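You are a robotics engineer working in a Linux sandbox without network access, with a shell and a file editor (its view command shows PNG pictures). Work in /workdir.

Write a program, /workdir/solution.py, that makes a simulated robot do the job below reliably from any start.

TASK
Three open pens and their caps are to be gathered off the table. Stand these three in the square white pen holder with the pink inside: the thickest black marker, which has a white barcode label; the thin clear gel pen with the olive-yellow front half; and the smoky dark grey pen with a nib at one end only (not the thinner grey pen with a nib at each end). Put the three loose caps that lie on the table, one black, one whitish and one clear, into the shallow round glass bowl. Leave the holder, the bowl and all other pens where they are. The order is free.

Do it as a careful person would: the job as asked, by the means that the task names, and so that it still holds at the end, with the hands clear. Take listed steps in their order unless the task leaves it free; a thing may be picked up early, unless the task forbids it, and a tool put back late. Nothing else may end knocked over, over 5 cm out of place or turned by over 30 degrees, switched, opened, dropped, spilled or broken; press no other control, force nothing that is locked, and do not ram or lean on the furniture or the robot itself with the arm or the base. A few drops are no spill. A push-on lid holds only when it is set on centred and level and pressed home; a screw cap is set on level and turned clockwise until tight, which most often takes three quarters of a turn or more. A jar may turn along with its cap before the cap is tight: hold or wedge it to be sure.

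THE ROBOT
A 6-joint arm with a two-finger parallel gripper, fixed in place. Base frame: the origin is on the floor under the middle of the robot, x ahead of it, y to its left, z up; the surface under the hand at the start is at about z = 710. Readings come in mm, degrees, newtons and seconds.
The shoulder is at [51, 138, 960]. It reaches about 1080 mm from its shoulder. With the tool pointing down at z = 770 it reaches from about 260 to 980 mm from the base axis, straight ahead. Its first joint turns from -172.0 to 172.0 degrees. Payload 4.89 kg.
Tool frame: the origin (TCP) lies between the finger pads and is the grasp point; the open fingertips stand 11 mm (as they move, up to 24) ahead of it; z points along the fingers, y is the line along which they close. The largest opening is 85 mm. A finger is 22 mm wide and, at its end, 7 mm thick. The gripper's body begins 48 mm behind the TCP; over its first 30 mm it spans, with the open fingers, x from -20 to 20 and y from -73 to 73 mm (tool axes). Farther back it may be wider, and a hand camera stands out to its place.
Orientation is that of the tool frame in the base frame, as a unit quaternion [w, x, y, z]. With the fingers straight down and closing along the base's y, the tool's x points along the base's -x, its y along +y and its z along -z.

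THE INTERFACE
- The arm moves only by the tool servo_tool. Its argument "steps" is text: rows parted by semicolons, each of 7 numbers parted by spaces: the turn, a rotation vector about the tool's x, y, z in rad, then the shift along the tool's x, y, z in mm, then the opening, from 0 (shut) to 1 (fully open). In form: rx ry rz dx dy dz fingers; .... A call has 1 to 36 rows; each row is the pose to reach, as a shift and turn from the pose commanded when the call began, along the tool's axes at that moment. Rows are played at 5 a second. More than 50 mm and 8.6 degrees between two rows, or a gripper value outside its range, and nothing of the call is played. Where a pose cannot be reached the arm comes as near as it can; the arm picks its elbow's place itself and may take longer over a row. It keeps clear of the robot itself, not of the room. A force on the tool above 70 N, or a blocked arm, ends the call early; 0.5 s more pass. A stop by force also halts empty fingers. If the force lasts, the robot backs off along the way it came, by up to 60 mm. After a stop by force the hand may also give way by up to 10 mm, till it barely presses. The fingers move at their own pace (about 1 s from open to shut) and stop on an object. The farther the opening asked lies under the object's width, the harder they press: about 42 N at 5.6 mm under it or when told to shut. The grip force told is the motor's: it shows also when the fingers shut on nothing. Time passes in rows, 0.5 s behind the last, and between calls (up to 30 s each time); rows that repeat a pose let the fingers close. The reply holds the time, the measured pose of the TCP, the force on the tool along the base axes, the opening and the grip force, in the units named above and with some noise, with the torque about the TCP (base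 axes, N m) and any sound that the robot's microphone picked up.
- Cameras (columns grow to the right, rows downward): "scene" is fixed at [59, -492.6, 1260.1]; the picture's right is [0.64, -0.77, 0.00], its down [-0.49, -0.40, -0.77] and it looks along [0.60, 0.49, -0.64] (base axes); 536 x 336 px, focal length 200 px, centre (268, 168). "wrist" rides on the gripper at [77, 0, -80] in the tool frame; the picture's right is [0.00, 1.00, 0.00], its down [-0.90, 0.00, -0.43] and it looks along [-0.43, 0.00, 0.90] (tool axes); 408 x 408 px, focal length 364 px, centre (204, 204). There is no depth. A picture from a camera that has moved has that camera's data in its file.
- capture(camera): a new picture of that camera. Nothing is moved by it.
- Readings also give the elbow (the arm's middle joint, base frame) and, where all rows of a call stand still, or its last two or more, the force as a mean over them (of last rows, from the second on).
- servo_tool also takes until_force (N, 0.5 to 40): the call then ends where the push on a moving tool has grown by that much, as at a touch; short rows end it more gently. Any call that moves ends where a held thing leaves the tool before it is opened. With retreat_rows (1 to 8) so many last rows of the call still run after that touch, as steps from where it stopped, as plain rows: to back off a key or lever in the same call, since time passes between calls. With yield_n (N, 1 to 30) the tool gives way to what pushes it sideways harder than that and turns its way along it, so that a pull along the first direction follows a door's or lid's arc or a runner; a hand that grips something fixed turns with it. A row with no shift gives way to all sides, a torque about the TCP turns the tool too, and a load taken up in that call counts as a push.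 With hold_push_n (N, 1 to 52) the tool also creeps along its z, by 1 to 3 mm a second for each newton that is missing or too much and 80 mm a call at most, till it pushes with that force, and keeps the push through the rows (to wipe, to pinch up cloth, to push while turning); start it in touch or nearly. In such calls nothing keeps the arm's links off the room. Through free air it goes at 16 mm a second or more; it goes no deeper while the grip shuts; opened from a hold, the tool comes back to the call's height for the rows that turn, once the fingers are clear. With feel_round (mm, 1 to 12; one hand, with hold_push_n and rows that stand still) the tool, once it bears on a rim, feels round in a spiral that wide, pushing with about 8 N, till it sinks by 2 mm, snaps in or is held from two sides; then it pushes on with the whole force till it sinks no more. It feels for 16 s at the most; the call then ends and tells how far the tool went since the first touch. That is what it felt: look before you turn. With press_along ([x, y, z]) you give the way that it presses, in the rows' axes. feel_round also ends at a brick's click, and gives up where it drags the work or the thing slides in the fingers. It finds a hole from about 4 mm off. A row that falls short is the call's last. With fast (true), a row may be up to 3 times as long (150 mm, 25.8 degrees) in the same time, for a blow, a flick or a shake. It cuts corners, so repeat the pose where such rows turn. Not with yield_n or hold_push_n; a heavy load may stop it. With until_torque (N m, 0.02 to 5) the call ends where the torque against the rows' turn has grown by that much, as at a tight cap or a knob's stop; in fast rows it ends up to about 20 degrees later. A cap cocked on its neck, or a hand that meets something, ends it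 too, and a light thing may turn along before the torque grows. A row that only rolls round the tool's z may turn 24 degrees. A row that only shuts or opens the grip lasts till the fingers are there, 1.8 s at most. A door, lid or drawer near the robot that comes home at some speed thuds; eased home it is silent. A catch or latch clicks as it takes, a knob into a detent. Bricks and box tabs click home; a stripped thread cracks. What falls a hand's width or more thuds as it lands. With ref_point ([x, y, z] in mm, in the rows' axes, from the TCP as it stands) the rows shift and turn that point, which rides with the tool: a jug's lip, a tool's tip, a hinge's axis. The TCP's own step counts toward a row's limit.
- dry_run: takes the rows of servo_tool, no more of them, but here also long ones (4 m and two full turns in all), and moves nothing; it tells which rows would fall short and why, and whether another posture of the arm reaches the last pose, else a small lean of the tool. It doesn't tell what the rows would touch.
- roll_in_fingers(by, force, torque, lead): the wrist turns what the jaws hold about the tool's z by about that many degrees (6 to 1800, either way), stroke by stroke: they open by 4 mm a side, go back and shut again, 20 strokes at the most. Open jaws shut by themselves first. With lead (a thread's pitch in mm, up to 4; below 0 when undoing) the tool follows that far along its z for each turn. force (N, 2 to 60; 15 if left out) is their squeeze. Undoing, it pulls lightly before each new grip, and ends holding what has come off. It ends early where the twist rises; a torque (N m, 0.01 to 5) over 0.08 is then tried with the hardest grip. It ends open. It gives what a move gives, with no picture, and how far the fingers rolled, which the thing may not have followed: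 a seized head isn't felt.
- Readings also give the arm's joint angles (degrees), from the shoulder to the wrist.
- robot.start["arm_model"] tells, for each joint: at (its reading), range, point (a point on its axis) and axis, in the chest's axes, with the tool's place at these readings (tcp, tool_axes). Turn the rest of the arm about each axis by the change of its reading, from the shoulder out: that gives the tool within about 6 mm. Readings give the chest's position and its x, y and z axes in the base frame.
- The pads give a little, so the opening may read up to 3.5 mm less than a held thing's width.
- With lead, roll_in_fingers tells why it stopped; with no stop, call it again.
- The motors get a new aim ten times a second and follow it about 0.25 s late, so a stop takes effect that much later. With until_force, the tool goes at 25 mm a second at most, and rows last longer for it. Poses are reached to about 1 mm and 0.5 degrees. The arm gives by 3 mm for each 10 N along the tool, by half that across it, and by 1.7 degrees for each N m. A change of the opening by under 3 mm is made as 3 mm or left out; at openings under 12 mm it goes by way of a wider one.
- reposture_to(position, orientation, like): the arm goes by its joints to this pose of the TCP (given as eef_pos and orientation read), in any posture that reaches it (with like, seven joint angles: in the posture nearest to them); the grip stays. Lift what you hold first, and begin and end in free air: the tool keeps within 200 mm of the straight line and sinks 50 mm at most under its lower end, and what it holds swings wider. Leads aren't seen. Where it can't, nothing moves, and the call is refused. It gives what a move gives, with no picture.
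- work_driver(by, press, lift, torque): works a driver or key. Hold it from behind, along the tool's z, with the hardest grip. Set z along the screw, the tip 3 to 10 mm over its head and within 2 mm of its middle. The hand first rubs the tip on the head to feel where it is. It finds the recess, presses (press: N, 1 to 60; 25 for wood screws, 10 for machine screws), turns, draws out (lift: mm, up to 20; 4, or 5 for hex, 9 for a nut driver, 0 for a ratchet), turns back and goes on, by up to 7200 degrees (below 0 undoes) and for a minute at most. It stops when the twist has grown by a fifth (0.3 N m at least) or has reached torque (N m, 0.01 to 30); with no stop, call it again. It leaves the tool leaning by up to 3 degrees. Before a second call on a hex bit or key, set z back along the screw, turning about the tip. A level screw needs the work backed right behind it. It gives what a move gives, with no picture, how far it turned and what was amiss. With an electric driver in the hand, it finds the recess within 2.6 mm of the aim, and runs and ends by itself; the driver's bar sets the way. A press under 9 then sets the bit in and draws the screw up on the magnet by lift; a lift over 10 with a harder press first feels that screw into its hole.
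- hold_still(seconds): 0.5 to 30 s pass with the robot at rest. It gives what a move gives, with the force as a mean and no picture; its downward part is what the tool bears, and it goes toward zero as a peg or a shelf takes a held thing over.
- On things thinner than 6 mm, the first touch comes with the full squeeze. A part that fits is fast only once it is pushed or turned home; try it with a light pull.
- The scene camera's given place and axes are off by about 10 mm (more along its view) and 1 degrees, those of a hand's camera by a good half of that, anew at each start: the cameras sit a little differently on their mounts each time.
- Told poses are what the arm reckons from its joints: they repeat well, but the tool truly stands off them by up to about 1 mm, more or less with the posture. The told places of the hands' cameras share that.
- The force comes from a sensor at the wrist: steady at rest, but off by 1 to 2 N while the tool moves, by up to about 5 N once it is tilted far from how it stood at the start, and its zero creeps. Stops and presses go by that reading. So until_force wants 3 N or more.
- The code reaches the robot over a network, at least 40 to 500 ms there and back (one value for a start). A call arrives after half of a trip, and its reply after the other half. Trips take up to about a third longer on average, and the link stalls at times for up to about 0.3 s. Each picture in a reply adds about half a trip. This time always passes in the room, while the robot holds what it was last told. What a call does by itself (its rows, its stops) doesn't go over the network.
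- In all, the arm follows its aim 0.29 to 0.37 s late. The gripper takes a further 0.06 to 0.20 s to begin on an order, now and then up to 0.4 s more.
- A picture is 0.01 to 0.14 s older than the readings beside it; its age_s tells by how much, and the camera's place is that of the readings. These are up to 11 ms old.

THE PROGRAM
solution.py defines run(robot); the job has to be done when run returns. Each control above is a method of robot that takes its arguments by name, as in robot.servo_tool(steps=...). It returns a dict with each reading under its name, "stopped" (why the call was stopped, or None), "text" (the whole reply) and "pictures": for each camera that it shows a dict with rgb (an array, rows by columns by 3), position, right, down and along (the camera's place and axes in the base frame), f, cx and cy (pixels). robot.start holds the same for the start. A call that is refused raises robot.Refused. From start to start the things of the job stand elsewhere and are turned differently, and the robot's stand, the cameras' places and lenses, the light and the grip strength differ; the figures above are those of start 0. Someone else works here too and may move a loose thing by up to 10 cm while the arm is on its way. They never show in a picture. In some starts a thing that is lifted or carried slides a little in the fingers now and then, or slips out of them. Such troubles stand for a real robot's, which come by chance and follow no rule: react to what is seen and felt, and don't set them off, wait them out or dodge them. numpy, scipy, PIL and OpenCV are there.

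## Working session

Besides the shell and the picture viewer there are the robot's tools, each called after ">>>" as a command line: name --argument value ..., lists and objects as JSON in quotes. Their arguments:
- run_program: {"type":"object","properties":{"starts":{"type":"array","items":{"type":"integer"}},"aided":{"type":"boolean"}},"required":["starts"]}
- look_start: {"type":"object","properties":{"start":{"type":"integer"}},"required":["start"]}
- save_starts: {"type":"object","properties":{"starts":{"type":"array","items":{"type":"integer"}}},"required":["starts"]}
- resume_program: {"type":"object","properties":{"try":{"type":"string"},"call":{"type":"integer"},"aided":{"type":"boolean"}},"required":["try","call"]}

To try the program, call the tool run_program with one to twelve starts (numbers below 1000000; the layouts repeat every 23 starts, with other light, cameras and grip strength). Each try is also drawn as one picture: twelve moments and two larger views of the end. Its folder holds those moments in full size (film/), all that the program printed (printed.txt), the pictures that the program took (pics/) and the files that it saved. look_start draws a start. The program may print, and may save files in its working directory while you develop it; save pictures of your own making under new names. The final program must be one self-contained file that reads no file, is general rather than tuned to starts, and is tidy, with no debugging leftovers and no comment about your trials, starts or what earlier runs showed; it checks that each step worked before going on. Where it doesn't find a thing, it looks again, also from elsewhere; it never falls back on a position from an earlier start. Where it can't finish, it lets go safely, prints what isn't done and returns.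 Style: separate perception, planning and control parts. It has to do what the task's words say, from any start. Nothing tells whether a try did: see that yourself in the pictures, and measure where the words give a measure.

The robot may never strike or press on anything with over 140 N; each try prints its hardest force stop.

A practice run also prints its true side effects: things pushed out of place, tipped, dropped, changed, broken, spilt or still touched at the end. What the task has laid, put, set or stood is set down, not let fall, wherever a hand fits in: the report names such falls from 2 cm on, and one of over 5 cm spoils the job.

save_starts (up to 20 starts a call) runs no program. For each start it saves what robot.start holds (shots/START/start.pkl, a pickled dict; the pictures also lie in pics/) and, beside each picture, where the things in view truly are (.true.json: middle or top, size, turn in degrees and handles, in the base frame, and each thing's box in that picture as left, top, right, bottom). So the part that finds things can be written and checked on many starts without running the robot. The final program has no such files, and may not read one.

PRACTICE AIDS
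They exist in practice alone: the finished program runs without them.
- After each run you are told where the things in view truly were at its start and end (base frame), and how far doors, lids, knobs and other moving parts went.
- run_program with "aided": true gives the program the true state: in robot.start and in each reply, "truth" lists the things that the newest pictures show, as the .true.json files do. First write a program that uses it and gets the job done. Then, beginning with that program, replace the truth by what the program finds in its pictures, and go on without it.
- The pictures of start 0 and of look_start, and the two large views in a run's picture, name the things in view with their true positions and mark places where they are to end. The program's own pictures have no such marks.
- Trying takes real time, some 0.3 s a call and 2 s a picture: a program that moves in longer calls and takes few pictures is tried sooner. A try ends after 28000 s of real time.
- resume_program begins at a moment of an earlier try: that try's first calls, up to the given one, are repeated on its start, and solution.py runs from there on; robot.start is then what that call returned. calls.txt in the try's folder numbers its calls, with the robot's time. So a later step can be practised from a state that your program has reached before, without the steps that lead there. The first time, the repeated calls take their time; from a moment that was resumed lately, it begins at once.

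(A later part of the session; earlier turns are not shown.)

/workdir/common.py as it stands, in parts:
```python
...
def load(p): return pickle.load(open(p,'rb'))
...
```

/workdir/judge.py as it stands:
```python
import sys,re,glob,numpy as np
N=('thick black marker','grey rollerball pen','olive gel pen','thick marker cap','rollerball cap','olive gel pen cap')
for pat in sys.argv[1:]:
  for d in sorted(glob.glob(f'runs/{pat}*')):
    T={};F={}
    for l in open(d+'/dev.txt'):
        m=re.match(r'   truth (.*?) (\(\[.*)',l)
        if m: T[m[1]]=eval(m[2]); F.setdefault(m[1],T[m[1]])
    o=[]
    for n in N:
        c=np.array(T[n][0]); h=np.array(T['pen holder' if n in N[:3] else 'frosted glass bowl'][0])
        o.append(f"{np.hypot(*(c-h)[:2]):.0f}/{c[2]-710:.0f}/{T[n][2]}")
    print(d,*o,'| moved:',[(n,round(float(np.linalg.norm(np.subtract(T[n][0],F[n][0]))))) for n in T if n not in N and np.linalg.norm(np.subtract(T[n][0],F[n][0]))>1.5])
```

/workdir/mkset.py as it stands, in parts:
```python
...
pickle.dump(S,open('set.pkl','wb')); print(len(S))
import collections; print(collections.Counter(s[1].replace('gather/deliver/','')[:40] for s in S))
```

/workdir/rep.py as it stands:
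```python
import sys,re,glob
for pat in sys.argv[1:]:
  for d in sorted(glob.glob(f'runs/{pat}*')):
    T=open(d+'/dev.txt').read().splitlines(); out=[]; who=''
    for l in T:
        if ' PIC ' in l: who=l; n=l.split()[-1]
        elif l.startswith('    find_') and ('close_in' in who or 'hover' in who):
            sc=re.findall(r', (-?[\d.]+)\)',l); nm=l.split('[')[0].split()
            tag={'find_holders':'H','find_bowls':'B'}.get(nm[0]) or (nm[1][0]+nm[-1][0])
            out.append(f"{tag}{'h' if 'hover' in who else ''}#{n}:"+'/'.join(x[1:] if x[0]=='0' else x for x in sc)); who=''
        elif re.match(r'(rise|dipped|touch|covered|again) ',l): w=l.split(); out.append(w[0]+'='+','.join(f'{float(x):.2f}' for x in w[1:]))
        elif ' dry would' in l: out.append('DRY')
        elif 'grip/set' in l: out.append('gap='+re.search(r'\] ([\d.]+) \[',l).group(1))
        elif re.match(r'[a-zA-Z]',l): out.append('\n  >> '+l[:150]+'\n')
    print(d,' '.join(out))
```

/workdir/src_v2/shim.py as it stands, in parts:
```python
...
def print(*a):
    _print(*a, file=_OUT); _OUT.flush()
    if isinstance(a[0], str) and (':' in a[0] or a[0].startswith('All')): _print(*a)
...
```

>>> run_program --starts '[17,18,19,20,21,22,23,24,25,26]' --aided true

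```text
start 17: the program ran to its end; ended at 505 s after 221 calls; force stops 0; side effects: none; picture: runs/012_start17/film.png
truly, at the start (base frame, mm): thick black marker middle [682.0, -97.0, 718.0], turned -97.0 degrees; pen holder middle [867.0, -39.0, 761.0], turned -170.0 degrees; thick marker cap middle [692.0, -388.0, 717.0], turned -125.0 degrees; frosted glass bowl middle [344.0, -557.0, 730.0], turned -139.0 degrees; grey rollerball pen middle [684.0, -35.0, 715.0], turned -92.0 degrees; rollerball cap middle [654.0, -392.0, 715.0], turned 12.0 degrees; olive gel pen middle [683.0, -71.0, 714.0], turned -94.0 degrees; olive gel pen cap middle [800.0, -436.0, 714.0], turned 81.0 degrees; short grey twin marker cap middle [610.0, -277.0, 721.0], turned 92.0 degrees; short red twin marker cap middle [608.0, -270.0, 714.0], turned 92.0 degrees; white gel pen middle [636.0, -244.0, 714.0], turned -90.0 degrees; short fine liner cap middle [606.0, -299.0, 714.0], turned 90.0 degrees; broad pen nib middle [626.0, -134.0, 714.0], turned to 0.0 degrees (shut 0.0, open 2.0); blue gel pen middle [640.0, -286.0, 719.0], turned -89.0 degrees; frosted gel pen middle [650.0, -220.0, 714.0], turned -97.0 degrees; short black twin marker cap middle [608.0, -319.0, 714.0], turned 90.0 degrees
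truly, at the end (base frame, mm): thick marker cap middle [339.0, -580.0, 725.0], turned -34.0 degrees; frosted glass bowl middle [344.0, -557.0, 730.0], turned -139.0 degrees; rollerball cap middle [330.0, -547.0, 723.0], turned 148.0 degrees; olive gel pen cap middle [365.0, -543.0, 722.0], turned 146.0 degrees; black gel pen middle [648.0, -308.0, 714.0], turned -90.0 degrees; blue gel pen middle [640.0, -286.0, 719.0], turned -89.0 degrees; black twin marker middle [672.0, -319.0, 714.0], turned -90.0 degrees; black fine liner middle [671.0, -299.0, 714.0], turned -90.0 degrees; dark sketching pencil middle [669.0, -291.0, 714.0], turned -90.0 degrees; white gel pen middle [636.0, -244.0, 714.0], turned -90.0 degrees; grey twin marker middle [674.0, -274.0, 721.0], turned -88.0 degrees; black charcoal pencil middle [658.0, -259.0, 714.0], turned -88.0 degrees; frosted gel pen middle [650.0, -220.0, 714.0], turned -97.0 degrees
truly, parts that move: broad pen nib turns from 0 (shut) to 2 (open) degrees: 0 at the start, 0 to 0 on the way, 0 at the end; album cover turns from 0 (shut) to 178 (open) degrees: -0 at the start, -0 to -0 on the way, -0 at the end; pen button slides from 0 (shut) to 5 (open) mm: -0 at the start, -0 to -0 on the way, -0 at the end; right table drawer slides from 0 (shut) to 280 (open) mm: 0 at the start, 0 to 0 on the way, 0 at the end
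smoky grey pen: the fingers did not get it
All three pens stand in the holder and all three caps lie in the bowl.

start 18: the program ran to its end; ended at 497 s after 204 calls; force stops 0; side effects: none; picture: runs/012_start18/film.png
truly, at the start (base frame, mm): thick black marker middle [682.0, -47.0, 718.0], turned -97.0 degrees; pen holder middle [877.0, -11.0, 761.0], turned 30.0 degrees; thick marker cap middle [692.0, -337.0, 717.0], turned -125.0 degrees; frosted glass bowl middle [360.0, -542.0, 730.0], turned 107.0 degrees; grey rollerball pen middle [684.0, 15.0, 715.0], turned -92.0 degrees; rollerball cap middle [654.0, -342.0, 715.0], turned 12.0 degrees; olive gel pen middle [683.0, -21.0, 714.0], turned -94.0 degrees; sponge middle [620.0, 290.0, 726.0]; dried-out brown marker middle [737.0, 346.0, 717.0], turned -90.0 degrees
truly, at the end (base frame, mm): thick black marker middle [884.0, 12.0, 775.0], turned 129.0 degrees; pen holder middle [877.0, -11.0, 761.0], turned 30.0 degrees; thick marker cap middle [356.0, -567.0, 725.0], turned -32.0 degrees; frosted glass bowl middle [360.0, -542.0, 730.0], turned 107.0 degrees; rollerball cap middle [347.0, -535.0, 723.0], turned 150.0 degrees; olive gel pen cap middle [384.0, -526.0, 722.0], turned 149.0 degrees
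truly, parts that move: broad pen nib turns from 0 (shut) to 2 (open) degrees: 0 at the start, 0 to 0 on the way, 0 at the end; album cover turns from 0 (shut) to 178 (open) degrees: -0 at the start, -0 to -0 on the way, -0 at the end; pen button slides from 0 (shut) to 5 (open) mm: -0 at the start, -0 to -0 on the way, -0 at the end; third album page turns from 0 (shut) to 152 (open) degrees: -0 at the start, -0 to -0 on the way, -0 at the end; right table drawer slides from 0 (shut) to 280 (open) mm: 0 at the start, 0 to 0 on the way, 0 at the end
All three pens stand in the holder and all three caps lie in the bowl.

start 19: the program ran to its end; ended at 528 s after 196 calls; force stops 0; side effects: none; picture: runs/012_start19/film.png
truly, at the start (base frame, mm): thick black marker middle [632.0, -97.0, 718.0], turned -97.0 degrees; pen holder middle [901.0, -45.0, 761.0], turned -41.0 degrees; thick marker cap middle [642.0, -387.0, 717.0], turned -125.0 degrees; frosted glass bowl middle [331.0, -590.0, 730.0], turned -110.0 degrees; grey rollerball pen middle [634.0, -35.0, 715.0], turned -92.0 degrees; rollerball cap middle [604.0, -392.0, 715.0], turned 12.0 degrees; olive gel pen middle [633.0, -71.0, 714.0], turned -94.0 degrees; long double marker cap middle [602.0, -117.0, 716.0], turned 81.0 degrees; broad pen nib middle [576.0, -134.0, 714.0], turned to 0.0 degrees (shut 0.0, open 2.0); black brush pen middle [673.0, -116.0, 715.0], turned -98.0 degrees; sponge middle [570.0, 240.0, 726.0]; peach gel pen middle [646.0, -135.0, 715.0], turned -99.0 degrees; black double marker middle [667.0, -128.0, 715.0], turned -99.0 degrees; grey twin-tip pen middle [637.0, -144.0, 714.0], turned -100.0 degrees; black sign pen middle [657.0,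 -161.0, 715.0], turned -99.0 degrees; frosted gel pen middle [600.0, -219.0, 714.0], turned -97.0 degrees
truly, at the end (base frame, mm): thick black marker middle [926.0, -45.0, 775.0], turned 53.0 degrees; pen holder middle [901.0, -45.0, 761.0], turned -41.0 degrees; thick marker cap middle [328.0, -615.0, 725.0], turned -30.0 degrees; frosted glass bowl middle [331.0, -590.0, 730.0], turned -110.0 degrees; rollerball cap middle [316.0, -587.0, 723.0], turned 152.0 degrees; olive gel pen cap middle [355.0, -571.0, 722.0], turned 152.0 degrees
truly, parts that move: broad pen nib turns from 0 (shut) to 2 (open) degrees: 0 at the start, 0 to 0 on the way, 0 at the end; album cover turns from 0 (shut) to 178 (open) degrees: -0 at the start, -0 to -0 on the way, -0 at the end; pen button slides from 0 (shut) to 5 (open) mm: -0 at the start, -0 to -0 on the way, -0 at the end
All three pens stand in the holder and all three caps lie in the bowl.

start 20: the program ran to its end; ended at 504 s after 222 calls; force stops 0; side effects: none; picture: runs/012_start20/film.png
truly, at the start (base frame, mm): thick black marker middle [582.0, -97.0, 718.0], turned -97.0 degrees; pen holder middle [833.0, -105.0, 761.0], turned -167.0 degrees; thick marker cap middle [592.0, -387.0, 717.0], turned -125.0 degrees; frosted glass bowl middle [370.0, -442.0, 730.0], turned -145.0 degrees; grey rollerball pen middle [584.0, -35.0, 715.0], turned -92.0 degrees; olive gel pen middle [583.0, -71.0, 714.0], turned -94.0 degrees; sponge middle [520.0, 240.0, 726.0]; album cover middle [855.0, 193.0, 748.0], turned to -0.0 degrees (shut 0.0, open 178.0); dried-out brown marker middle [637.0, 296.0, 717.0], turned -90.0 degrees
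truly, at the end (base frame, mm): thick black marker middle [849.0, -83.0, 775.0], turned 106.0 degrees; pen holder middle [833.0, -105.0, 761.0], turned -167.0 degrees; thick marker cap middle [366.0, -467.0, 725.0], turned -29.0 degrees; frosted glass bowl middle [370.0, -442.0, 730.0], turned -145.0 degrees; rollerball cap middle [357.0, -433.0, 723.0], turned 151.0 degrees; olive gel pen cap middle [391.0, -426.0, 722.0], turned 151.0 degrees; short black twin marker cap middle [508.0, -318.0, 714.0], turned 90.0 degrees; short fine liner cap middle [506.0, -299.0, 714.0], turned 90.0 degrees; short grey twin marker cap middle [510.0, -276.0, 721.0], turned 92.0 degrees; blue gel pen middle [540.0, -286.0, 719.0], turned -89.0 degrees; short red twin marker cap middle [508.0, -270.0, 714.0], turned 92.0 degrees; black gel pen middle [548.0, -308.0, 714.0], turned -90.0 degrees; red gel pen middle [543.0, -280.0, 714.0], turned -88.0 degrees; black twin marker middle [572.0, -318.0, 714.0], turned -90.0 degrees; black fine liner middle [571.0, -299.0, 714.0], turned -90.0 degrees; white gel pen middle [536.0, -244.0, 714.0], turned -90.0 degrees
truly, parts that move: album cover turns from 0 (shut) to 178 (open) degrees: -0 at the start, -0 to -0 on the way, -0 at the end; broad pen nib turns from 0 (shut) to 2 (open) degrees: 0 at the start, 0 to 0 on the way, 0 at the end; pen button slides from 0 (shut) to 5 (open) mm: -0 at the start, -0 to -0 on the way, -0 at the end; third album page turns from 0 (shut) to 152 (open) degrees: -0 at the start, -0 to -0 on the way, -0 at the end
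olive gel pen: the fingers did not get it
All three pens stand in the holder and all three caps lie in the bowl.

start 21: the program ran to its end; ended at 883 s after 399 calls; force stops 0; side effects: none; picture: runs/012_start21/film.png
truly, at the start (base frame, mm): thick black marker middle [632.0, -47.0, 718.0], turned -97.0 degrees; pen holder middle [913.0, 0.0, 761.0], turned 40.0 degrees; frosted glass bowl middle [451.0, -363.0, 730.0], turned -13.0 degrees; grey rollerball pen middle [634.0, 15.0, 715.0], turned -92.0 degrees; olive gel pen middle [633.0, -21.0, 714.0], turned -94.0 degrees; sponge middle [570.0, 290.0, 726.0]; dried-out brown marker middle [687.0, 346.0, 717.0], turned -90.0 degrees
truly, at the end (base frame, mm): pen holder middle [913.0, 0.0, 761.0], turned 40.0 degrees; thick marker cap middle [450.0, -387.0, 725.0], turned -28.0 degrees; frosted glass bowl middle [451.0, -363.0, 730.0], turned -13.0 degrees; olive gel pen middle [769.0, -184.0, 714.0], turned 1.0 degrees; long grey twin marker cap middle [663.0, -223.0, 722.0], turned -88.0 degrees; sketching pencil guard middle [673.0, -241.0, 714.0], turned -90.0 degrees; charcoal pencil guard middle [669.0, -207.0, 714.0], turned -88.0 degrees; long red twin marker cap middle [662.0, -216.0, 715.0], turned -88.0 degrees; blue gel pen cap middle [650.0, -234.0, 719.0], turned -89.0 degrees; long fine liner cap middle [661.0, -249.0, 715.0], turned -90.0 degrees; long black twin marker cap middle [662.0, -269.0, 714.0], turned -90.0 degrees; black gel pen cap middle [655.0, -258.0, 715.0], turned -90.0 degrees; pen button middle [874.0, -150.0, 714.0], slid to -0.0 (shut 0.0, open 5.0); red gel pen cap middle [648.0, -228.0, 714.0], turned -88.0 degrees; white gel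 pen cap middle [640.0, -194.0, 714.0], turned -90.0 degrees; grey twin marker middle [624.0, -224.0, 721.0], turned -88.0 degrees
truly, parts that move: broad pen nib turns from 0 (shut) to 2 (open) degrees: 0 at the start, 0 to 0 on the way, 0 at the end; album cover turns from 0 (shut) to 178 (open) degrees: -0 at the start, -0 to -0 on the way, -0 at the end; third album page turns from 0 (shut) to 152 (open) degrees: -0 at the start, -0 to -0 on the way, -0 at the end; pen button slides from 0 (shut) to 5 (open) mm: -0 at the start, -0 to -0 on the way, -0 at the end
olive gel pen: a move was refused (row 1 steps farther than a row can; nothing moved)
olive gel pen: a move was refused (row 1 steps farther than a row can; nothing moved)
olive gel pen: a move was refused (row 1 steps farther than a row can; nothing moved)
olive gel pen: a move was refused (row 1 steps farther than a row can; nothing moved)
olive gel pen: it slipped out of the fingers
olive gel pen: a pose is out of reach
olive gel pen: a pose is out of reach
olive gel pen: a pose is out of reach
olive gel pen: a pose is out of reach
olive gel pen: a pose is out of reach
olive gel pen: it slipped out of the fingers
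olive gel pen: it slipped out of the fingers
Not done: olive gel pen

start 22: the program ran to its end; ended at 520 s after 210 calls; force stops 0; side effects: none; picture: runs/012_start22/film.png
truly, at the start (base frame, mm): thick black marker middle [632.0, -147.0, 718.0], turned -97.0 degrees; pen holder middle [805.0, -184.0, 761.0], turned 60.0 degrees; thick marker cap middle [642.0, -438.0, 717.0], turned -125.0 degrees; frosted glass bowl middle [330.0, -561.0, 730.0], turned 118.0 degrees; grey rollerball pen middle [634.0, -85.0, 715.0], turned -92.0 degrees; rollerball cap middle [604.0, -442.0, 715.0], turned 12.0 degrees; olive gel pen middle [633.0, -121.0, 714.0], turned -94.0 degrees; olive gel pen cap middle [750.0, -486.0, 714.0], turned 81.0 degrees; short grey twin marker cap middle [560.0, -327.0, 721.0], turned 92.0 degrees; short red twin marker cap middle [558.0, -320.0, 714.0], turned 92.0 degrees; short fine liner cap middle [556.0, -349.0, 714.0], turned 90.0 degrees; short black twin marker cap middle [558.0, -369.0, 714.0], turned 90.0 degrees; white gel pen middle [586.0, -294.0, 714.0], turned -90.0 degrees; blue gel pen middle [590.0, -336.0, 719.0], turned -89.0 degrees; red gel pen middle [592.0, -330.0, 714.0], turned -88.0 degrees; frosted gel pen middle [600.0, -270.0, 714.0], turned -97.0 degrees
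truly, at the end (base frame, mm): pen holder middle [803.0, -188.0, 761.0], turned 62.0 degrees; thick marker cap middle [325.0, -586.0, 725.0], turned -34.0 degrees; frosted glass bowl middle [330.0, -561.0, 730.0], turned 118.0 degrees; rollerball cap middle [317.0, -552.0, 723.0], turned 148.0 degrees; olive gel pen cap middle [351.0, -545.0, 722.0], turned 146.0 degrees; grey twin marker middle [624.0, -324.0, 721.0], turned -88.0 degrees; black charcoal pencil middle [608.0, -309.0, 714.0], turned -88.0 degrees; frosted gel pen middle [600.0, -270.0, 714.0], turned -97.0 degrees
truly, parts that move: broad pen nib turns from 0 (shut) to 2 (open) degrees: 0 at the start, 0 to 0 on the way, 0 at the end; album cover turns from 0 (shut) to 178 (open) degrees: -0 at the start, -0 to -0 on the way, -0 at the end; pen button slides from 0 (shut) to 5 (open) mm: -0 at the start, -0 to -0 on the way, -0 at the end
olive gel pen: it slipped out of the fingers
All three pens stand in the holder and all three caps lie in the bowl.

start 23: the program ran to its end; ended at 479 s after 207 calls; force stops 0; side effects: none; picture: runs/012_start23/film.png
truly, at the start (base frame, mm): thick black marker middle [582.0, -97.0, 718.0], turned -97.0 degrees; pen holder middle [857.0, -121.0, 761.0], turned 6.0 degrees; thick marker cap middle [592.0, -387.0, 717.0], turned -125.0 degrees; frosted glass bowl middle [262.0, -325.0, 730.0], turned 160.0 degrees; grey rollerball pen middle [584.0, -35.0, 715.0], turned -92.0 degrees; rollerball cap middle [554.0, -392.0, 715.0], turned 12.0 degrees; olive gel pen middle [583.0, -71.0, 714.0], turned -94.0 degrees; olive gel pen cap middle [700.0, -436.0, 714.0], turned 81.0 degrees; short black twin marker cap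 middle [508.0, -318.0, 714.0], turned 90.0 degrees; black gel pen middle [548.0, -308.0, 714.0], turned -90.0 degrees; black twin marker middle [572.0, -318.0, 714.0], turned -90.0 degrees; blue gel pen middle [540.0, -286.0, 719.0], turned -89.0 degrees; short fine liner cap middle [506.0, -299.0, 714.0], turned 90.0 degrees; short grey twin marker cap middle [510.0, -276.0, 721.0], turned 92.0 degrees; black fine liner middle [571.0, -299.0, 714.0], turned -90.0 degrees; grey twin marker middle [574.0, -274.0, 721.0], turned -88.0 degrees
truly, at the end (base frame, mm): thick black marker middle [872.0, -102.0, 775.0], turned 105.0 degrees; pen holder middle [857.0, -121.0, 761.0], turned 6.0 degrees; thick marker cap middle [251.0, -348.0, 725.0], turned -48.0 degrees; frosted glass bowl middle [262.0, -325.0, 730.0], turned 160.0 degrees; rollerball cap middle [252.0, -313.0, 723.0], turned 133.0 degrees; olive gel pen cap middle [287.0, -317.0, 722.0], turned 133.0 degrees; short grey twin marker cap middle [510.0, -276.0, 721.0], turned 92.0 degrees; short red twin marker cap middle [508.0, -270.0, 714.0], turned 92.0 degrees; blue gel pen middle [540.0, -286.0, 719.0], turned -89.0 degrees; white gel pen middle [536.0, -244.0, 714.0], turned -90.0 degrees; red gel pen middle [543.0, -280.0, 714.0], turned -88.0 degrees; black gel pen middle [548.0, -308.0, 714.0], turned -90.0 degrees; frosted gel pen middle [550.0, -219.0, 714.0], turned -97.0 degrees; black charcoal pencil middle [558.0, -259.0, 714.0], turned -88.0 degrees; grey twin marker middle [574.0, -274.0, 721.0], turned -88.0 degrees; dark sketching pencil middle [569.0, -291.0, 714.0], turned -90.0 degrees
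truly, parts that move: broad pen nib turns from 0 (shut) to 2 (open) degrees: 0 at the start, 0 to 0 on the way, 0 at the end; album cover turns from 0 (shut) to 178 (open) degrees: -0 at the start, -0 to -0 on the way, -0 at the end; pen button slides from 0 (shut) to 5 (open) mm: -0 at the start, -0 to -0 on the way, -0 at the end; left table drawer slides from 0 (shut) to 280 (open) mm: -0 at the start, -0 to -0 on the way, -0 at the end
All three pens stand in the holder and all three caps lie in the bowl.

start 24: the program ran to its end; ended at 511 s after 199 calls; force stops 0; side effects: none; picture: runs/012_start24/film.png
truly, at the start (base frame, mm): thick black marker middle [632.0, -97.0, 718.0], turned -97.0 degrees; pen holder middle [915.0, -58.0, 761.0], turned -120.0 degrees; thick marker cap middle [642.0, -388.0, 717.0], turned -125.0 degrees; frosted glass bowl middle [305.0, -476.0, 730.0], turned -175.0 degrees; grey rollerball pen middle [634.0, -35.0, 715.0], turned -92.0 degrees; rollerball cap middle [604.0, -392.0, 715.0], turned 12.0 degrees; olive gel pen middle [633.0, -71.0, 714.0], turned -94.0 degrees; olive gel pen cap middle [750.0, -436.0, 714.0], turned 81.0 degrees; grey twin marker middle [624.0, -274.0, 721.0], turned -88.0 degrees; short grey twin marker cap middle [560.0, -277.0, 721.0], turned 92.0 degrees; blue gel pen middle [590.0, -286.0, 719.0], turned -89.0 degrees; white gel pen middle [586.0, -244.0, 714.0], turned -90.0 degrees; black charcoal pencil middle [608.0, -259.0, 714.0], turned -88.0 degrees; frosted gel pen middle [600.0, -220.0, 714.0], turned -97.0 degrees; red twin marker middle [622.0, -268.0, 715.0], turned -88.0 degrees; long grey twin marker cap middle [663.0, -273.0, 722.0],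 turned -88.0 degrees
truly, at the end (base frame, mm): thick black marker middle [939.0, -53.0, 775.0], turned 66.0 degrees; pen holder middle [915.0, -58.0, 761.0], turned -120.0 degrees; thick marker cap middle [299.0, -499.0, 725.0], turned -38.0 degrees; frosted glass bowl middle [305.0, -476.0, 730.0], turned -175.0 degrees; grey rollerball pen middle [923.0, -85.0, 772.0], turned 52.0 degrees; rollerball cap middle [292.0, -468.0, 723.0], turned 144.0 degrees; olive gel pen cap middle [326.0, -464.0, 723.0], turned 53.0 degrees; blue gel pen middle [590.0, -286.0, 719.0], turned -89.0 degrees; black gel pen middle [598.0, -308.0, 714.0], turned -90.0 degrees; black twin marker middle [622.0, -319.0, 714.0], turned -90.0 degrees; white gel pen middle [586.0, -244.0, 714.0], turned -90.0 degrees; grey twin marker middle [624.0, -274.0, 721.0], turned -88.0 degrees; black charcoal pencil middle [608.0, -259.0, 714.0], turned -88.0 degrees; red twin marker middle [622.0, -268.0, 715.0], turned -88.0 degrees; frosted gel pen middle [600.0, -220.0, 714.0], turned -97.0 degrees; long double marker cap middle [602.0, -117.0, 716.0], turned 81.0 degrees
truly, parts that move: broad pen nib turns from 0 (shut) to 2 (open) degrees: 0 at the start, 0 to 0 on the way, 0 at the end; album cover turns from 0 (shut) to 178 (open) degrees: -0 at the start, -0 to -0 on the way, -0 at the end; pen button slides from 0 (shut) to 5 (open) mm: -0 at the start, -0 to -0 on the way, -0 at the end
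All three pens stand in the holder and all three caps lie in the bowl.

start 25: the program ran to its end; ended at 519 s after 217 calls; force stops 0; side effects: none; picture: runs/012_start25/film.png
truly, at the start (base frame, mm): thick black marker middle [582.0, -47.0, 718.0], turned -97.0 degrees; pen holder middle [856.0, 8.0, 761.0], turned 156.0 degrees; frosted glass bowl middle [393.0, -595.0, 730.0], turned -9.0 degrees; grey rollerball pen middle [584.0, 15.0, 715.0], turned -92.0 degrees; olive gel pen middle [583.0, -21.0, 714.0], turned -94.0 degrees; sponge middle [520.0, 290.0, 726.0]; long double marker cap middle [552.0, -67.0, 716.0], turned 81.0 degrees; black brush pen middle [623.0, -66.0, 715.0], turned -98.0 degrees; black double marker middle [617.0, -78.0, 715.0], turned -99.0 degrees; broad pen nib middle [526.0, -84.0, 714.0], turned to 0.0 degrees (shut 0.0, open 2.0); peach gel pen middle [596.0, -85.0, 715.0], turned -99.0 degrees; grey twin-tip pen middle [587.0, -95.0, 714.0], turned -100.0 degrees
truly, at the end (base frame, mm): thick black marker middle [880.0, 15.0, 775.0], turned 71.0 degrees; pen holder middle [856.0, 8.0, 761.0], turned 156.0 degrees; thick marker cap middle [395.0, -622.0, 725.0], turned -18.0 degrees; frosted glass bowl middle [393.0, -595.0, 730.0], turned -9.0 degrees; grey rollerball pen middle [867.0, -19.0, 772.0], turned -174.0 degrees; rollerball cap middle [380.0, -592.0, 723.0], turned 162.0 degrees; olive gel pen cap middle [411.0, -576.0, 722.0], turned 162.0 degrees; black twin marker middle [572.0, -269.0, 714.0], turned -90.0 degrees; grey twin marker middle [574.0, -224.0, 721.0], turned -88.0 degrees; red twin marker middle [572.0, -218.0, 715.0], turned -88.0 degrees; black charcoal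 pencil middle [558.0, -209.0, 714.0], turned -88.0 degrees; scribble pad middle [525.0, -835.0, 715.0], turned -94.0 degrees; white gel pen middle [536.0, -194.0, 714.0], turned -90.0 degrees; frosted gel pen middle [550.0, -170.0, 714.0], turned -97.0 degrees; phone stand middle [702.0, -774.0, 747.0], turned -114.0 degrees
truly, parts that move: broad pen nib turns from 0 (shut) to 2 (open) degrees: 0 at the start, 0 to 0 on the way, 0 at the end; album cover turns from 0 (shut) to 178 (open) degrees: -0 at the start, -0 to -0 on the way, -0 at the end; pen button slides from 0 (shut) to 5 (open) mm: -0 at the start, -0 to -0 on the way, -0 at the end
smoky grey pen: the fingers did not get it
All three pens stand in the holder and all three caps lie in the bowl.

start 26: the program ran to its end; ended at 778 s after 370 calls; force stops 0; side effects: none; picture: runs/012_start26/film.png
truly, at the start (base frame, mm): thick black marker middle [632.0, -97.0, 718.0], turned -97.0 degrees; pen holder middle [938.0, -65.0, 761.0], turned -161.0 degrees; thick marker cap middle [642.0, -388.0, 717.0], turned -125.0 degrees; frosted glass bowl middle [462.0, -636.0, 730.0], turned 23.0 degrees; grey rollerball pen middle [634.0, -35.0, 715.0], turned -92.0 degrees; rollerball cap middle [604.0, -392.0, 715.0], turned 12.0 degrees; olive gel pen middle [633.0, -71.0, 714.0], turned -94.0 degrees; olive gel pen cap middle [750.0, -436.0, 714.0], turned 81.0 degrees; broad pen nib middle [576.0, -134.0, 714.0], turned to 0.0 degrees (shut 0.0, open 2.0); short grey twin marker cap middle [560.0, -277.0, 721.0], turned 92.0 degrees; white gel pen middle [586.0, -244.0, 714.0], turned -90.0 degrees; frosted gel pen middle [600.0, -220.0, 714.0], turned -97.0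 degrees; short red twin marker cap middle [558.0, -270.0, 714.0], turned 92.0 degrees; long double marker cap middle [602.0, -117.0, 716.0], turned 81.0 degrees; blue gel pen middle [590.0, -286.0, 719.0], turned -89.0 degrees; black charcoal pencil middle [608.0, -259.0, 714.0], turned -88.0 degrees
truly, at the end (base frame, mm): thick black marker middle [951.0, -43.0, 775.0], turned 113.0 degrees; pen holder middle [938.0, -65.0, 761.0], turned -161.0 degrees; thick marker cap middle [465.0, -660.0, 725.0], turned -17.0 degrees; frosted glass bowl middle [462.0, -636.0, 730.0], turned 23.0 degrees; rollerball cap middle [443.0, -637.0, 723.0], turned -16.0 degrees; olive gel pen middle [447.0, -3.0, 714.0], turned 92.0 degrees; broad pen nib middle [576.0, -134.0, 714.0], turned to 0.0 degrees (shut 0.0, open 2.0); long double marker cap middle [602.0, -117.0, 716.0], turned 81.0 degrees; sponge middle [570.0, 240.0, 726.0]; grey twin-tip pen middle [637.0, -145.0, 714.0], turned -100.0 degrees; peach gel pen middle [646.0, -135.0, 715.0], turned -99.0 degrees; black double marker middle [667.0, -128.0, 715.0], turned -99.0 degrees; black brush pen middle [673.0, -116.0, 715.0], turned -98.0 degrees; black sign pen middle [657.0, -162.0, 715.0], turned -99.0 degrees; frosted gel pen middle [600.0, -220.0, 714.0], turned -97.0 degrees; white gel pen middle [586.0, -244.0, 714.0], turned -90.0 degrees
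truly, parts that move: broad pen nib turns from 0 (shut) to 2 (open) degrees: 0 at the start, 0 to 0 on the way, 0 at the end; album cover turns from 0 (shut) to 178 (open) degrees: -0 at the start, -0 to -0 on the way, -0 at the end; pen button slides from 0 (shut) to 5 (open) mm: -0 at the start, -0 to -0 on the way, -0 at the end; third album page turns from 0 (shut) to 152 (open) degrees: -0 at the start, -0 to -0 on the way, -0 at the end
olive gel pen: the fingers did not get it
olive gel pen: it slipped out of the fingers
olive gel pen: a pose is out of reach
olive gel pen: a pose is out of reach
olive gel pen: a pose is out of reach
olive gel pen: a pose is out of reach
whitish cap: it slipped out of the fingers
whitish cap: the fingers came down on something
whitish cap: the fingers came down on something
whitish cap: the fingers came down on something
whitish cap: the fingers came down on something
olive gel pen: a pose is out of reach
olive gel pen: a pose is out of reach
olive gel pen: a pose is out of reach
olive gel pen: a pose is out of reach
olive gel pen: a pose is out of reach
olive gel pen: a pose is out of reach
Not done: olive gel pen
```

```bash
cd /workdir && python3 judge.py 012; python3 rep.py 012_start21 012_start26 | cut -c1-400; grep -n -m1 -B28 -A12 "was refused" runs/012_start21/dev.txt | sed "s|gather/deliver/||" | cut -c1-210
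```

```text
runs/012_start17 24/65/167 27/62/168 21/71/169 24/15/91 17/13/90 25/12/90 | moved: []
runs/012_start18 24/65/168 29/62/170 21/71/169 25/15/91 15/13/90 29/12/90 | moved: []
runs/012_start19 25/65/169 28/62/170 20/70/166 25/15/91 15/13/90 31/12/90 | moved: []
runs/012_start20 27/65/171 27/62/169 21/71/168 25/15/91 16/13/90 26/12/90 | moved: []
runs/012_start21 25/65/169 31/62/173 234/4/90 24/15/91 15/13/90 28/12/90 | moved: []
runs/012_start22 4/54/143 28/62/169 23/71/170 25/15/91 16/13/90 26/12/90 | moved: [('pen holder', 4)]
runs/012_start23 24/65/168 29/62/171 22/71/169 25/15/91 16/13/90 26/12/90 | moved: []
runs/012_start24 25/65/168 28/62/170 22/71/169 24/15/91 15/13/90 24/13/90 | moved: []
runs/012_start25 25/65/169 29/62/171 22/71/168 27/15/91 13/13/90 26/12/90 | moved: []
runs/012_start26 26/65/170 30/62/171 495/4/90 24/15/91 19/13/90 29/12/90 | moved: []
runs/012_start21 H#15:.97 bm#16:.57/.26 bmh#17:.67/.15 gap=16.3 H#18:.96 dipped=0.15 covered=1337.00 sp#21:.68/.36 sph#22:.8/.42 gap=10.3 H#23:.91 dipped=0.37 covered=377.00 op#26:.84/.74 oph#27:.92/.38 gap=7.9 
  >> olive gel pen: a move was refused (row 1 steps farther than a row can; nothing moved)
 op#28:.81/.7 oph#29:.92/.37 gap=7.9 
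  >> olive gel pen: a move was refused (row 1 steps farther than a row can; nothing moved)
 op#30:.85/.76 oph#31:.91/.41 gap=7.9 
  >> olive gel pen: a move was refused (row 1 steps farther than a row can; nothing moved)
 op#32:.84/.74 oph#33:.91/.38 gap=7.9 
  >> olive gel pen: a move was refused (row 1 steps farther than a row can; nothing moved)
 op#34:.85/.72 oph#35:.93/.43 gap=7.9 
  >> olive gel pen: it slipped out of the fingers
 op#36:.77/.7 oph#37:.9/.43 gap=7.9 
  >> olive gel pen: a pose is out of reach
 B#38:.84 bc#39:.7/.13 bch#40:.55/.09 gap=16.8 B#41:.87 touch=8.10 covered=1001.00 wc#43:.64/.28 wch#44:.63 gap=11.5 B#45:.81 touch=7.52 covered=690.00 cc#47:.84 cch#48:.79 gap=8.9 B#49:.85 touch=9.50 covered=439.00 op#51:.8/.68 oph#52:.92/.37 gap=7.9 
  >> olive gel pen: a pose is out of reach
 op#53:.76/.68 oph#54:.83/.37 gap=7.9 
  >> olive gel pen: a pose is out of reach
 op#55:.83/.67 oph#56:.88/.37 gap=7.9 
  >> olive gel pen: a pose is out of reach
 op#57:.83/.7 oph#58:.92/.36 gap=7.9 
  >> olive gel pen: a pose is out of reach
 op#59:.83/.69 oph#60:.85/.42 gap=7.9 
  >> olive gel pen: it slipped out of the fingers
 op#61:.87/.72 oph#62:.88/.43 gap=7.9 
  >> olive gel pen: it slipped out of the fingers
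 
  >> Not done: olive gel pen
 
  >> cpu 48

runs/012_start26 H#15:.99 bm#16:.56/.21 bmh#17:.66/.15 gap=16.6 H#18:.98 dipped=0.13 covered=1253.00 sp#21:.69/.34 sph#22:.76/.39 gap=10.4 H#23:.94 dipped=0.36 covered=267.00 op#26:.8/.67 oph#27:.89/.35 gap=0.0 
  >> olive gel pen: the fingers did not get it
 op#28:.74/.58 op#29:.81/.41 oph#30:.93/.35 gap=7.9 
  >> olive gel pen: it slipped out of the fingers
 op#31:.69/.51 op#32:.95/.67 op#33:.94/.7 
  >> olive gel pen: a pose is out of reach
 op#34:.85/.62 
  >> olive gel pen: a pose is out of reach
 op#35:.87/.64 
  >> olive gel pen: a pose is out of reach
 op#36:.83/.59 
  >> olive gel pen: a pose is out of reach
 B#37:.78/.3 bc#38:.68/.07 bch#39:.53/.1 gap=16.9 B#40:.79/.26 touch=8.00 covered=1399.00 wc#42:.66 wch#43:.62 gap=13.3 
  >> whitish cap: it slipped out of the fingers
 wc#44:.27/.18 wc#45:.26/.23 wc#46:.32/.26 wch#47:.21/.15 
  >> whitish cap: the fingers came down on something
 wc#48:.23/.21 wc#49:.27/.23 wc#50:.31/.26 wch#51:.24/.17 
  >> whitish cap: the fingers came down on something
 wc#52:.26/.2 wc#53:.25/.22 wc#54:.33/.27 wch#55:.23/.16 
  >> whitish cap: the fingers came down on something
 wc#56:.25/.18 wc#57:.25/.22 wc#58:.31/.27 wch#59:.19/.13 
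  >> whitish cap: the fingers came down on something
 wc#60:.25/.19 wc#61:.25/.22 wc#62:.3/.27 wch#63:.24/.17 gap=11.2 B#64:.74 touch=8.57 covered=790.00 cc#66:.84 cch#67:.75 gap=10.8 B#68:.75 touch=6.80 covered=392.00 op#70:.84/.59 
  >> olive gel pen: a pose is out of reach
 op#71:.89/.61 
  >> olive gel pen: a pose is out of reach
 op#72:.9/.59 
  >> olive gel pen: a pose is out of reach
 op#73:.89/.6 
  >> olive gel pen: a pose is out of reach
 op#74:.88/.61 
  >> olive gel pen: a pose is out of reach
 op#75:.86/.65 
  >> olive gel pen: a pose is out of reach
 
  >> Not done: olive gel pen
 
  >> cpu 49

181-covered 377
182-    find_sticks olive gel pen [([630.8, -20.9], 356.5, 0.93), ([686.6, -26.4], 172.8, 0.51)]
183-    find_sticks olive gel pen [([630.1, -20.8], 356.1, 0.95), ([688.5, -24.9], 175.9, 0.79)]
184-    find_sticks olive gel pen [([542.6, -244.8], 56.4, 0.09), ([537.8, -259.7], 69.3, 0.09)]
185-    find_sticks olive gel pen [([197.8, -721.7], 280.2, 0.29), ([196.4, -685.7], 283.8, 0.2)]
186-    find_sticks olive gel pen [([484.9, -1075.4], 298.3, 0.26), ([649.4, -1042.0], 334.6, 0.23)]
187-    find_sticks olive gel pen [([789.0, -391.2], 170.1, 0.06), ([731.6, -381.2], 350.7, 0.06)]
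188-    find_sticks olive gel pen [([695.4, -92.1], 179.3, 0.15), ([885.2, -44.9], -1.2, 0.13)]
189-    find_sticks olive gel pen [([959.2, 41.2], 313.4, 0.32), ([994.6, 1.1], 129.5, 0.3)]
190-    find_sticks olive gel pen [([618.5, 314.3], 261.1, 0.4), ([611.3, 257.4], 84.0, 0.29)]
191-111 search/close_in/tour/look_from/travel/move 257.6 [682.4, -27.3, 895.8] 85.2 [2.1, 0.4, -1.2] 148.5 
192-112 search/close_in/tour/look_from/travel/move 260.3 [657.8, -23.7, 890.9] 85.2 [2.0, -0.9, -0.7] 168.2 
193-113 search/close_in/tour/look_from/look/picture PIC 26
194-    find_sticks olive gel pen [([631.1, -20.8], 356.3, 0.84), ([690.2, -25.1], 175.4, 0.74)]
195-114 hover/look_from/travel/move 262.5 [572.0, -16.5, 897.2] 85.2 [1.8, -1.8, -1.3] 165.0 
196-115 hover/look_from/travel/move 264.5 [572.0, -17.4, 800.9] 85.2 [2.0, -1.5, -0.4] 164.9 
197-116 hover/look_from/look/picture PIC 27
198-    find_sticks olive gel pen [([631.8, -20.6], 356.1, 0.92), ([689.8, -24.8], 175.7, 0.38)]
199-117 pick/move 267.5 [573.0, -16.7, 762.9] 12.7 [2.0, -1.4, -0.8] 164.6 
200-118 pick/feel 271.4 [572.8, -16.7, 736.1] 12.7 [2.0, -0.5, -0.2] 165.2 stopped in row 16: the force on the tool changed by as much as was asked; the commanded pose now lies on the row's line, as far along a
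201-119 pick/move 272.9 [572.6, -16.5, 737.2] 12.7 [1.5, -0.5, -0.8] 165.2 
202-120 pick/grip/set_fingers 274.8 [572.6, -16.6, 737.2] 7.9 [2.2, -0.7, -0.3] 164.6 
203-121 pick/move 277.4 [571.7, -16.2, 791.2] 7.9 [1.3, -1.4, -1.1] 165.2 
204-   truth olive gel pen ([632.0, -21.0, 768.0], -94.0, 90)
205-123 receive/locate/search/close_in/tour/look_from/travel/rise/move 279.6 [571.7, -15.6, 898.2] 7.9 [2.2, -1.8, -1.7] 165.2 
206-   truth olive gel pen ([632.0, -21.0, 875.0], -94.0, 90)
207-124 receive/locate/search/close_in/tour/look_from/travel/move 286.7 [922.0, -131.4, 930.0] 7.9 [1.0, 0.7, 0.1] -0.9 
208-   truth olive gel pen ([876.0, -118.0, 888.0], 73.0, 110)
209:olive gel pen: a move was refused (row 1 steps farther than a row can; nothing moved)
210-125 gather/free_hand/travel/move 294.7 [572.5, -16.5, 899.2] 7.9 [1.0, -1.8, -1.5] 165.3 
211-   truth olive gel pen ([632.0, -22.0, 876.0], -94.0, 90)
212-126 gather/free_hand/travel/move 295.8 [572.4, -16.5, 897.9] 7.9 [2.3, -1.0, -1.2] 165.2 
213-   truth olive gel pen ([632.0, -22.0, 875.0], -94.0, 90)
214-127 gather/free_hand/travel/move 298.0 [572.4, -16.8, 767.4] 7.9 [1.6, -1.3, -0.2] 165.2 
215-   truth olive gel pen ([632.0, -22.0, 744.0], -94.0, 90)
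216-128 gather/free_hand/feel 302.2 [572.7, -16.9, 737.3] 7.9 [2.1, -1.1, 0.7] 165.2 stopped in row 18: the force on the tool changed by as much as was asked; the commanded pose now lies on the row's line, as f
217-   truth olive gel pen ([632.0, -22.0, 714.0], -94.0, 90)
218-129 gather/free_hand/feel 303.3 [572.7, -16.9, 737.3] 7.9 [1.6, -1.1, 0.8] 165.2 stopped in row 2: the force on the tool changed by as much as was asked; the commanded pose now lies on the row's line, as fa
219-130 gather/free_hand/release/set_fingers 304.6 [572.7, -16.9, 737.3] 12.7 [2.0, -1.2, 0.0] 165.2 
220-131 gather/free_hand/rise/move 308.9 [572.3, -16.1, 896.9] 12.7 [1.5, -0.9, -1.5] 165.3 
221-133 search/close_in/tour/look_from/travel/move 310.9 [658.8, -23.4, 890.8] 84.7 [0.9, 0.2, -0.5] 168.5 
```

```bash
cd /workdir && grep -m2 -B9 -A2 "out of reach" runs/012_start26/dev.txt | sed "s|gather/deliver/||" | cut -c1-210; echo; grep -m1 -B14 -A2 "out of reach" runs/012_start21/dev.txt | sed "s|gather/deliver/||" | cut -c1-210; sed -n 122,127p runs/012_start21/calls.txt | cut -c1-400; python3 - <<'EOF'
import pickle
s=pickle.load(open('/workdir/shots/0/start.pkl','rb')); print(s['arm_model']); print(list(s))
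EOF
```

```text
148 search/close_in/tour/look_from/look/picture PIC 32
    find_sticks olive gel pen [([445.8, -2.9], 1.6, 0.95), ([504.0, -1.6], 180.8, 0.67)]
150 search/close_in/tour/look_from/travel/rise/move 343.2 [447.2, -42.2, 898.7] 85.3 [0.5, -0.1, -0.2] -69.1 
151 search/close_in/tour/look_from/travel/move 349.8 [430.5, 7.0, 891.3] 85.3 [0.7, 1.3, -0.1] -163.3 
152 search/close_in/tour/look_from/look/picture PIC 33
    find_sticks olive gel pen [([446.2, -3.0], 1.7, 0.94), ([505.2, -1.3], 181.5, 0.7)]
153 hover/look_from/travel/move 358.4 [419.5, 6.2, 894.7] 85.3 [0.3, -1.1, 0.4] 24.6 
154 hover/look_from/travel/move 363.8 [389.7, 19.6, 897.4] 85.3 [0.9, 0.7, 0.1] 141.7 
155 hover/look_from/travel/move 364.9 [389.7, 19.6, 897.5] 85.3 [1.4, 0.9, 0.4] 141.7 
olive gel pen: a pose is out of reach
156 gather/free_hand/release/set_fingers 366.1 [389.7, 19.6, 897.5] 85.3 [0.8, 0.6, 0.3] 141.7 
158 search/close_in/tour/look_from/travel/move 368.5 [474.0, -2.5, 890.0] 85.3 [-0.2, 0.9, 0.4] 158.0 
159 search/close_in/tour/look_from/look/picture PIC 34
    find_sticks olive gel pen [([446.0, -2.5], 1.6, 0.85), ([504.7, -0.0], 183.2, 0.62)]
160 hover/look_from/travel/move 371.1 [388.6, -4.2, 896.7] 85.3 [1.3, 0.7, 0.2] 143.3 
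161 hover/look_from/travel/move 372.1 [388.6, -4.2, 896.7] 85.3 [1.1, 0.7, 0.3] 143.3 
olive gel pen: a pose is out of reach
162 gather/free_hand/release/set_fingers 373.4 [388.6, -4.2, 896.7] 85.3 [1.3, 0.5, 0.1] 143.3 
163 gather/free_hand/rise/move 375.0 [388.6, -4.3, 896.7] 85.3 [1.1, 0.6, 0.4] 143.3 

214 hover/look_from/look/picture PIC 37
    find_sticks olive gel pen [([771.0, -153.2], 94.7, 0.9), ([765.5, -94.2], 276.1, 0.43)]
215 pick/move 503.1 [775.0, -200.0, 762.6] 12.5 [2.3, 1.7, 0.8] 50.0 
216 pick/feel 507.0 [774.7, -200.3, 736.4] 12.5 [1.8, 1.8, 0.9] 50.0 stopped in row 17: the force on the tool changed by as much as was asked; the commanded pose now lies on the row's line, as far along as the 
   truth olive gel pen ([770.0, -155.0, 714.0], 5.0, 90)
217 pick/move 508.5 [774.8, -200.2, 736.9] 12.5 [2.7, 1.9, 0.1] 50.0 
218 pick/grip/set_fingers 510.1 [774.8, -200.2, 736.9] 7.9 [2.7, 1.9, 0.1] 50.0 
   truth olive gel pen ([770.0, -154.0, 714.0], 6.0, 90)
219 pick/move 512.7 [775.5, -200.8, 790.9] 7.9 [2.1, 2.0, -0.4] 49.9 
   truth olive gel pen ([771.0, -155.0, 768.0], 6.0, 90)
221 receive/locate/search/close_in/tour/look_from/travel/rise/move 514.9 [775.1, -200.5, 898.3] 7.9 [1.5, 1.5, -0.8] 49.9 
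   truth olive gel pen ([771.0, -155.0, 876.0], 6.0, 90)
222 receive/locate/search/close_in/tour/look_from/travel/move 518.0 [879.7, -170.9, 913.3] 7.9 [1.0, 1.4, 0.1] 18.5 
   truth olive gel pen ([848.0, -144.0, 883.0], 49.0, 99)
olive gel pen: a pose is out of reach
223 gather/free_hand/travel/move 521.1 [774.9, -200.5, 898.3] 7.9 [1.5, 1.5, 0.2] 49.6 
   truth olive gel pen ([770.0, -155.0, 875.0], 6.0, 90)
122 277.4 s dry_run
123 279.6 s servo_tool
124 286.7 s servo_tool
125 294.7 s servo_tool
126 295.8 s servo_tool
127 298.0 s servo_tool
{'at': [3.87, 6.88, 0.0, 85.67, 92.64, 90.02, 3.92], 'range': [[-170.0, 170.0], [-95.0, 112.0], [0.0, 0.0], [2.0, 164.0], [-66.0, 273.0], [-170.0, 170.0], [-175.0, 175.0]], 'point': [[60.0, 0.0, 0.0], [50.7, 137.7, 0.0], [50.7, 137.7, 0.0], [110.4, 10.4, 421.9], [501.1, 36.8, 404.4], [492.5, 163.6, 404.4], [592.4, 170.3, 304.6]], 'axis': [[0.0, 0.0, 1.0], [-0.0675, 0.9977, 0.0], [0.0, 0.0, 0.0], [-0.0675, 0.9977, 0.0], [0.0675, -0.9977, 0.0], [-0.9977, -0.0675, -0.0014], [0.0014, -0.0003, -1.0]], 'slides': [False, False, False, False, False, False, False], 'tcp': [592.6, 170.2, 162.5], 'tool_axes': [[-1.0, 0.0009, -0.0014], [0.0009, 1.0, -0.0003], [0.0014, -0.0003, -1.0]]}
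['stopped', 'text', 'time_s', 'eef_pos', 'orientation', 'ft_force', 'wrist_torque', 'finger_gap', 'gripper_force', 'joint angles', 'elbow', 'chest position', 'chest axes', 'pictures', 'arm_model']
```

```bash
cd /workdir && grep -n "truth thick black marker\|truth pen holder" runs/012_start22/dev.txt | tail -8; grep -B8 -A48 "slipped" runs/012_start22/dev.txt | sed "s|gather/deliver/||; s|search/close_in/tour/||" | cut -c1-150
```

```text
131:   truth thick black marker ([803.0, -193.0, 767.0], -70.0, 148)
168:   truth thick black marker ([806.0, -188.0, 766.0], -87.0, 146)
171:   truth thick black marker ([806.0, -188.0, 766.0], -87.0, 145)
174:   truth thick black marker ([808.0, -185.0, 764.0], -88.0, 142)
229:   truth thick black marker ([807.0, -188.0, 764.0], -83.0, 143)
230:   truth pen holder ([804.0, -187.0, 761.0], 61.0, 0)
236:   truth thick black marker ([807.0, -189.0, 764.0], -81.0, 143)
237:   truth pen holder ([803.0, -188.0, 761.0], 62.0, 0)
111 hover/look_from/look/picture PIC 27
    find_sticks olive gel pen [([631.1, -121.3], 356.4, 0.84), ([690.4, -125.5], 176.1, 0.28)]
112 pick/move 276.7 [571.9, -117.9, 762.8] 12.1 [0.2, -1.0, 1.1] 152.3 
113 pick/feel 280.7 [571.9, -117.4, 736.3] 12.1 [0.6, -0.8, 1.3] 152.4 stopped in row 17: the force on the tool changed by as much as was asked; the c
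114 pick/move 282.5 [572.0, -117.5, 736.9] 12.1 [0.6, -0.8, 0.4] 152.4 
115 pick/grip/set_fingers 284.2 [572.0, -117.5, 736.9] 7.9 [0.4, -0.6, 1.1] 152.4 
116 pick/move 286.2 [571.7, -117.2, 789.3] 0.0 [0.4, -0.5, -0.1] 152.4 stopped in row 7: the held thing left the tool; the commanded pose is now the m
   truth olive gel pen ([628.0, -123.0, 714.0], -93.0, 90)
olive gel pen: it slipped out of the fingers
118 look_from/travel/rise/move 288.8 [571.3, -117.1, 897.0] 0.0 [0.3, -0.3, 0.0] 152.4 
119 look_from/travel/move 290.9 [658.4, -122.1, 887.4] 84.8 [-0.1, -0.6, 0.1] 158.9 
120 look_from/look/picture PIC 28
    find_sticks olive gel pen [([626.7, -123.0], 356.7, 0.77), ([686.2, -125.7], 178.2, 0.54)]
121 hover/look_from/travel/move 293.7 [566.6, -144.8, 897.0] 84.8 [1.0, -0.7, 0.2] 148.6 
122 hover/look_from/travel/move 295.8 [566.0, -145.1, 801.6] 84.8 [0.7, -0.6, 1.1] 148.5 
123 hover/look_from/look/picture PIC 29
    find_sticks olive gel pen [([627.1, -123.5], 356.8, 0.84), ([686.1, -126.9], 176.8, 0.28)]
124 pick/move 299.5 [568.4, -119.7, 762.2] 12.4 [0.4, -1.0, 0.2] 151.5 
125 pick/feel 303.5 [567.8, -120.5, 736.1] 12.4 [0.3, -0.4, 1.1] 151.4 stopped in row 16: the force on the tool changed by as much as was asked; the c
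126 pick/move 305.2 [567.9, -120.5, 737.3] 12.4 [0.3, -0.2, 0.5] 151.4 
127 pick/grip/set_fingers 306.9 [567.9, -120.5, 737.3] 7.9 [0.3, -0.1, 0.1] 151.4 
128 pick/move 309.7 [568.0, -119.8, 791.2] 7.9 [0.6, -0.6, -0.9] 151.5 
   truth olive gel pen ([628.0, -122.0, 768.0], -93.0, 90)
130 receive/locate/look_from/travel/rise/move 312.3 [567.7, -120.2, 898.3] 7.9 [0.4, -0.6, -0.4] 151.3 
   truth olive gel pen ([628.0, -123.0, 875.0], -93.0, 90)
131 receive/locate/look_from/travel/move 320.4 [753.9, -228.7, 938.9] 7.9 [-0.1, -0.8, -0.3] 0.4 
   truth olive gel pen ([716.0, -206.0, 893.0], 46.0, 115)
132 receive/locate/look_from/look/picture PIC 30
    find_holders  [([803.4, -184.2], 60.1, 0.92)]
133 receive/move 325.7 [795.7, -180.0, 988.2] 7.9 [0.1, -1.6, -0.2] 4.6 
   truth olive gel pen ([807.0, -187.0, 926.0], 29.0, 171)
134 receive/feel 331.6 [795.1, -179.4, 893.5] 7.9 [0.5, -0.5, 0.3] 4.7 
   truth thick black marker ([807.0, -188.0, 764.0], -83.0, 143)
   truth pen holder ([804.0, -187.0, 761.0], 61.0, 0)
   truth grey rollerball pen ([812.0, -213.0, 772.0], 61.0, 169)
   truth olive gel pen ([807.0, -184.0, 831.0], 29.0, 170)
135 receive/surrounds_pen/look/picture PIC 31
dipped 0.26156365124846503
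136 receive/feel 340.1 [761.6, -160.0, 838.5] 7.9 [0.3, -1.8, -0.8] 2.6 
   truth thick black marker ([807.0, -189.0, 764.0], -81.0, 143)
   truth pen holder ([803.0, -188.0, 761.0], 62.0, 0)
   truth grey rollerball pen ([811.0, -215.0, 772.0], 62.0, 169)
   truth olive gel pen ([789.0, -174.0, 783.0], 29.0, 173)
137 receive/feel 341.6 [759.3, -158.5, 836.2] 7.9 [-0.1, -1.4, 0.4] 2.7 stopped in row 4: the force on the tool changed by as much as was asked; the c
   truth olive gel pen ([788.0, -173.0, 781.0], 29.0, 171)
138 receive/release/set_fingers 343.4 [759.3, -158.5, 836.2] 12.8 [-0.2, -1.6, -0.6] 2.8 
   truth olive gel pen ([786.0, -174.0, 781.0], 30.0, 170)
139 receive/move 346.7 [722.0, -137.0, 858.4] 12.8 [0.1, -1.7, -0.9] 3.0 
   truth olive gel pen ([786.0, -173.0, 781.0], 30.0, 170)
140 receive/rise/move 348.5 [722.0, -137.1, 901.6] 12.8 [0.0, -1.7, -1.4] 3.0 
141 has_more/look_from/travel/move 352.8 [754.3, -228.2, 939.4] 85.1 [0.9, -0.3, -0.1] 0.5 
142 has_more/look_from/look/picture PIC 32
covered 360
    find_bowls  []
    find_bowls  [([786.3, -183.8], 0.0, 0.31), ([616.8, -134.3], 0.0, 0.25)]
    find_bowls  [([548.9, -387.8], 0.0, 0.28)]
    find_bowls  [([323.3, -553.3], 0.0, 0.61), ([144.8, -346.3], 0.0, 0.25)]
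```

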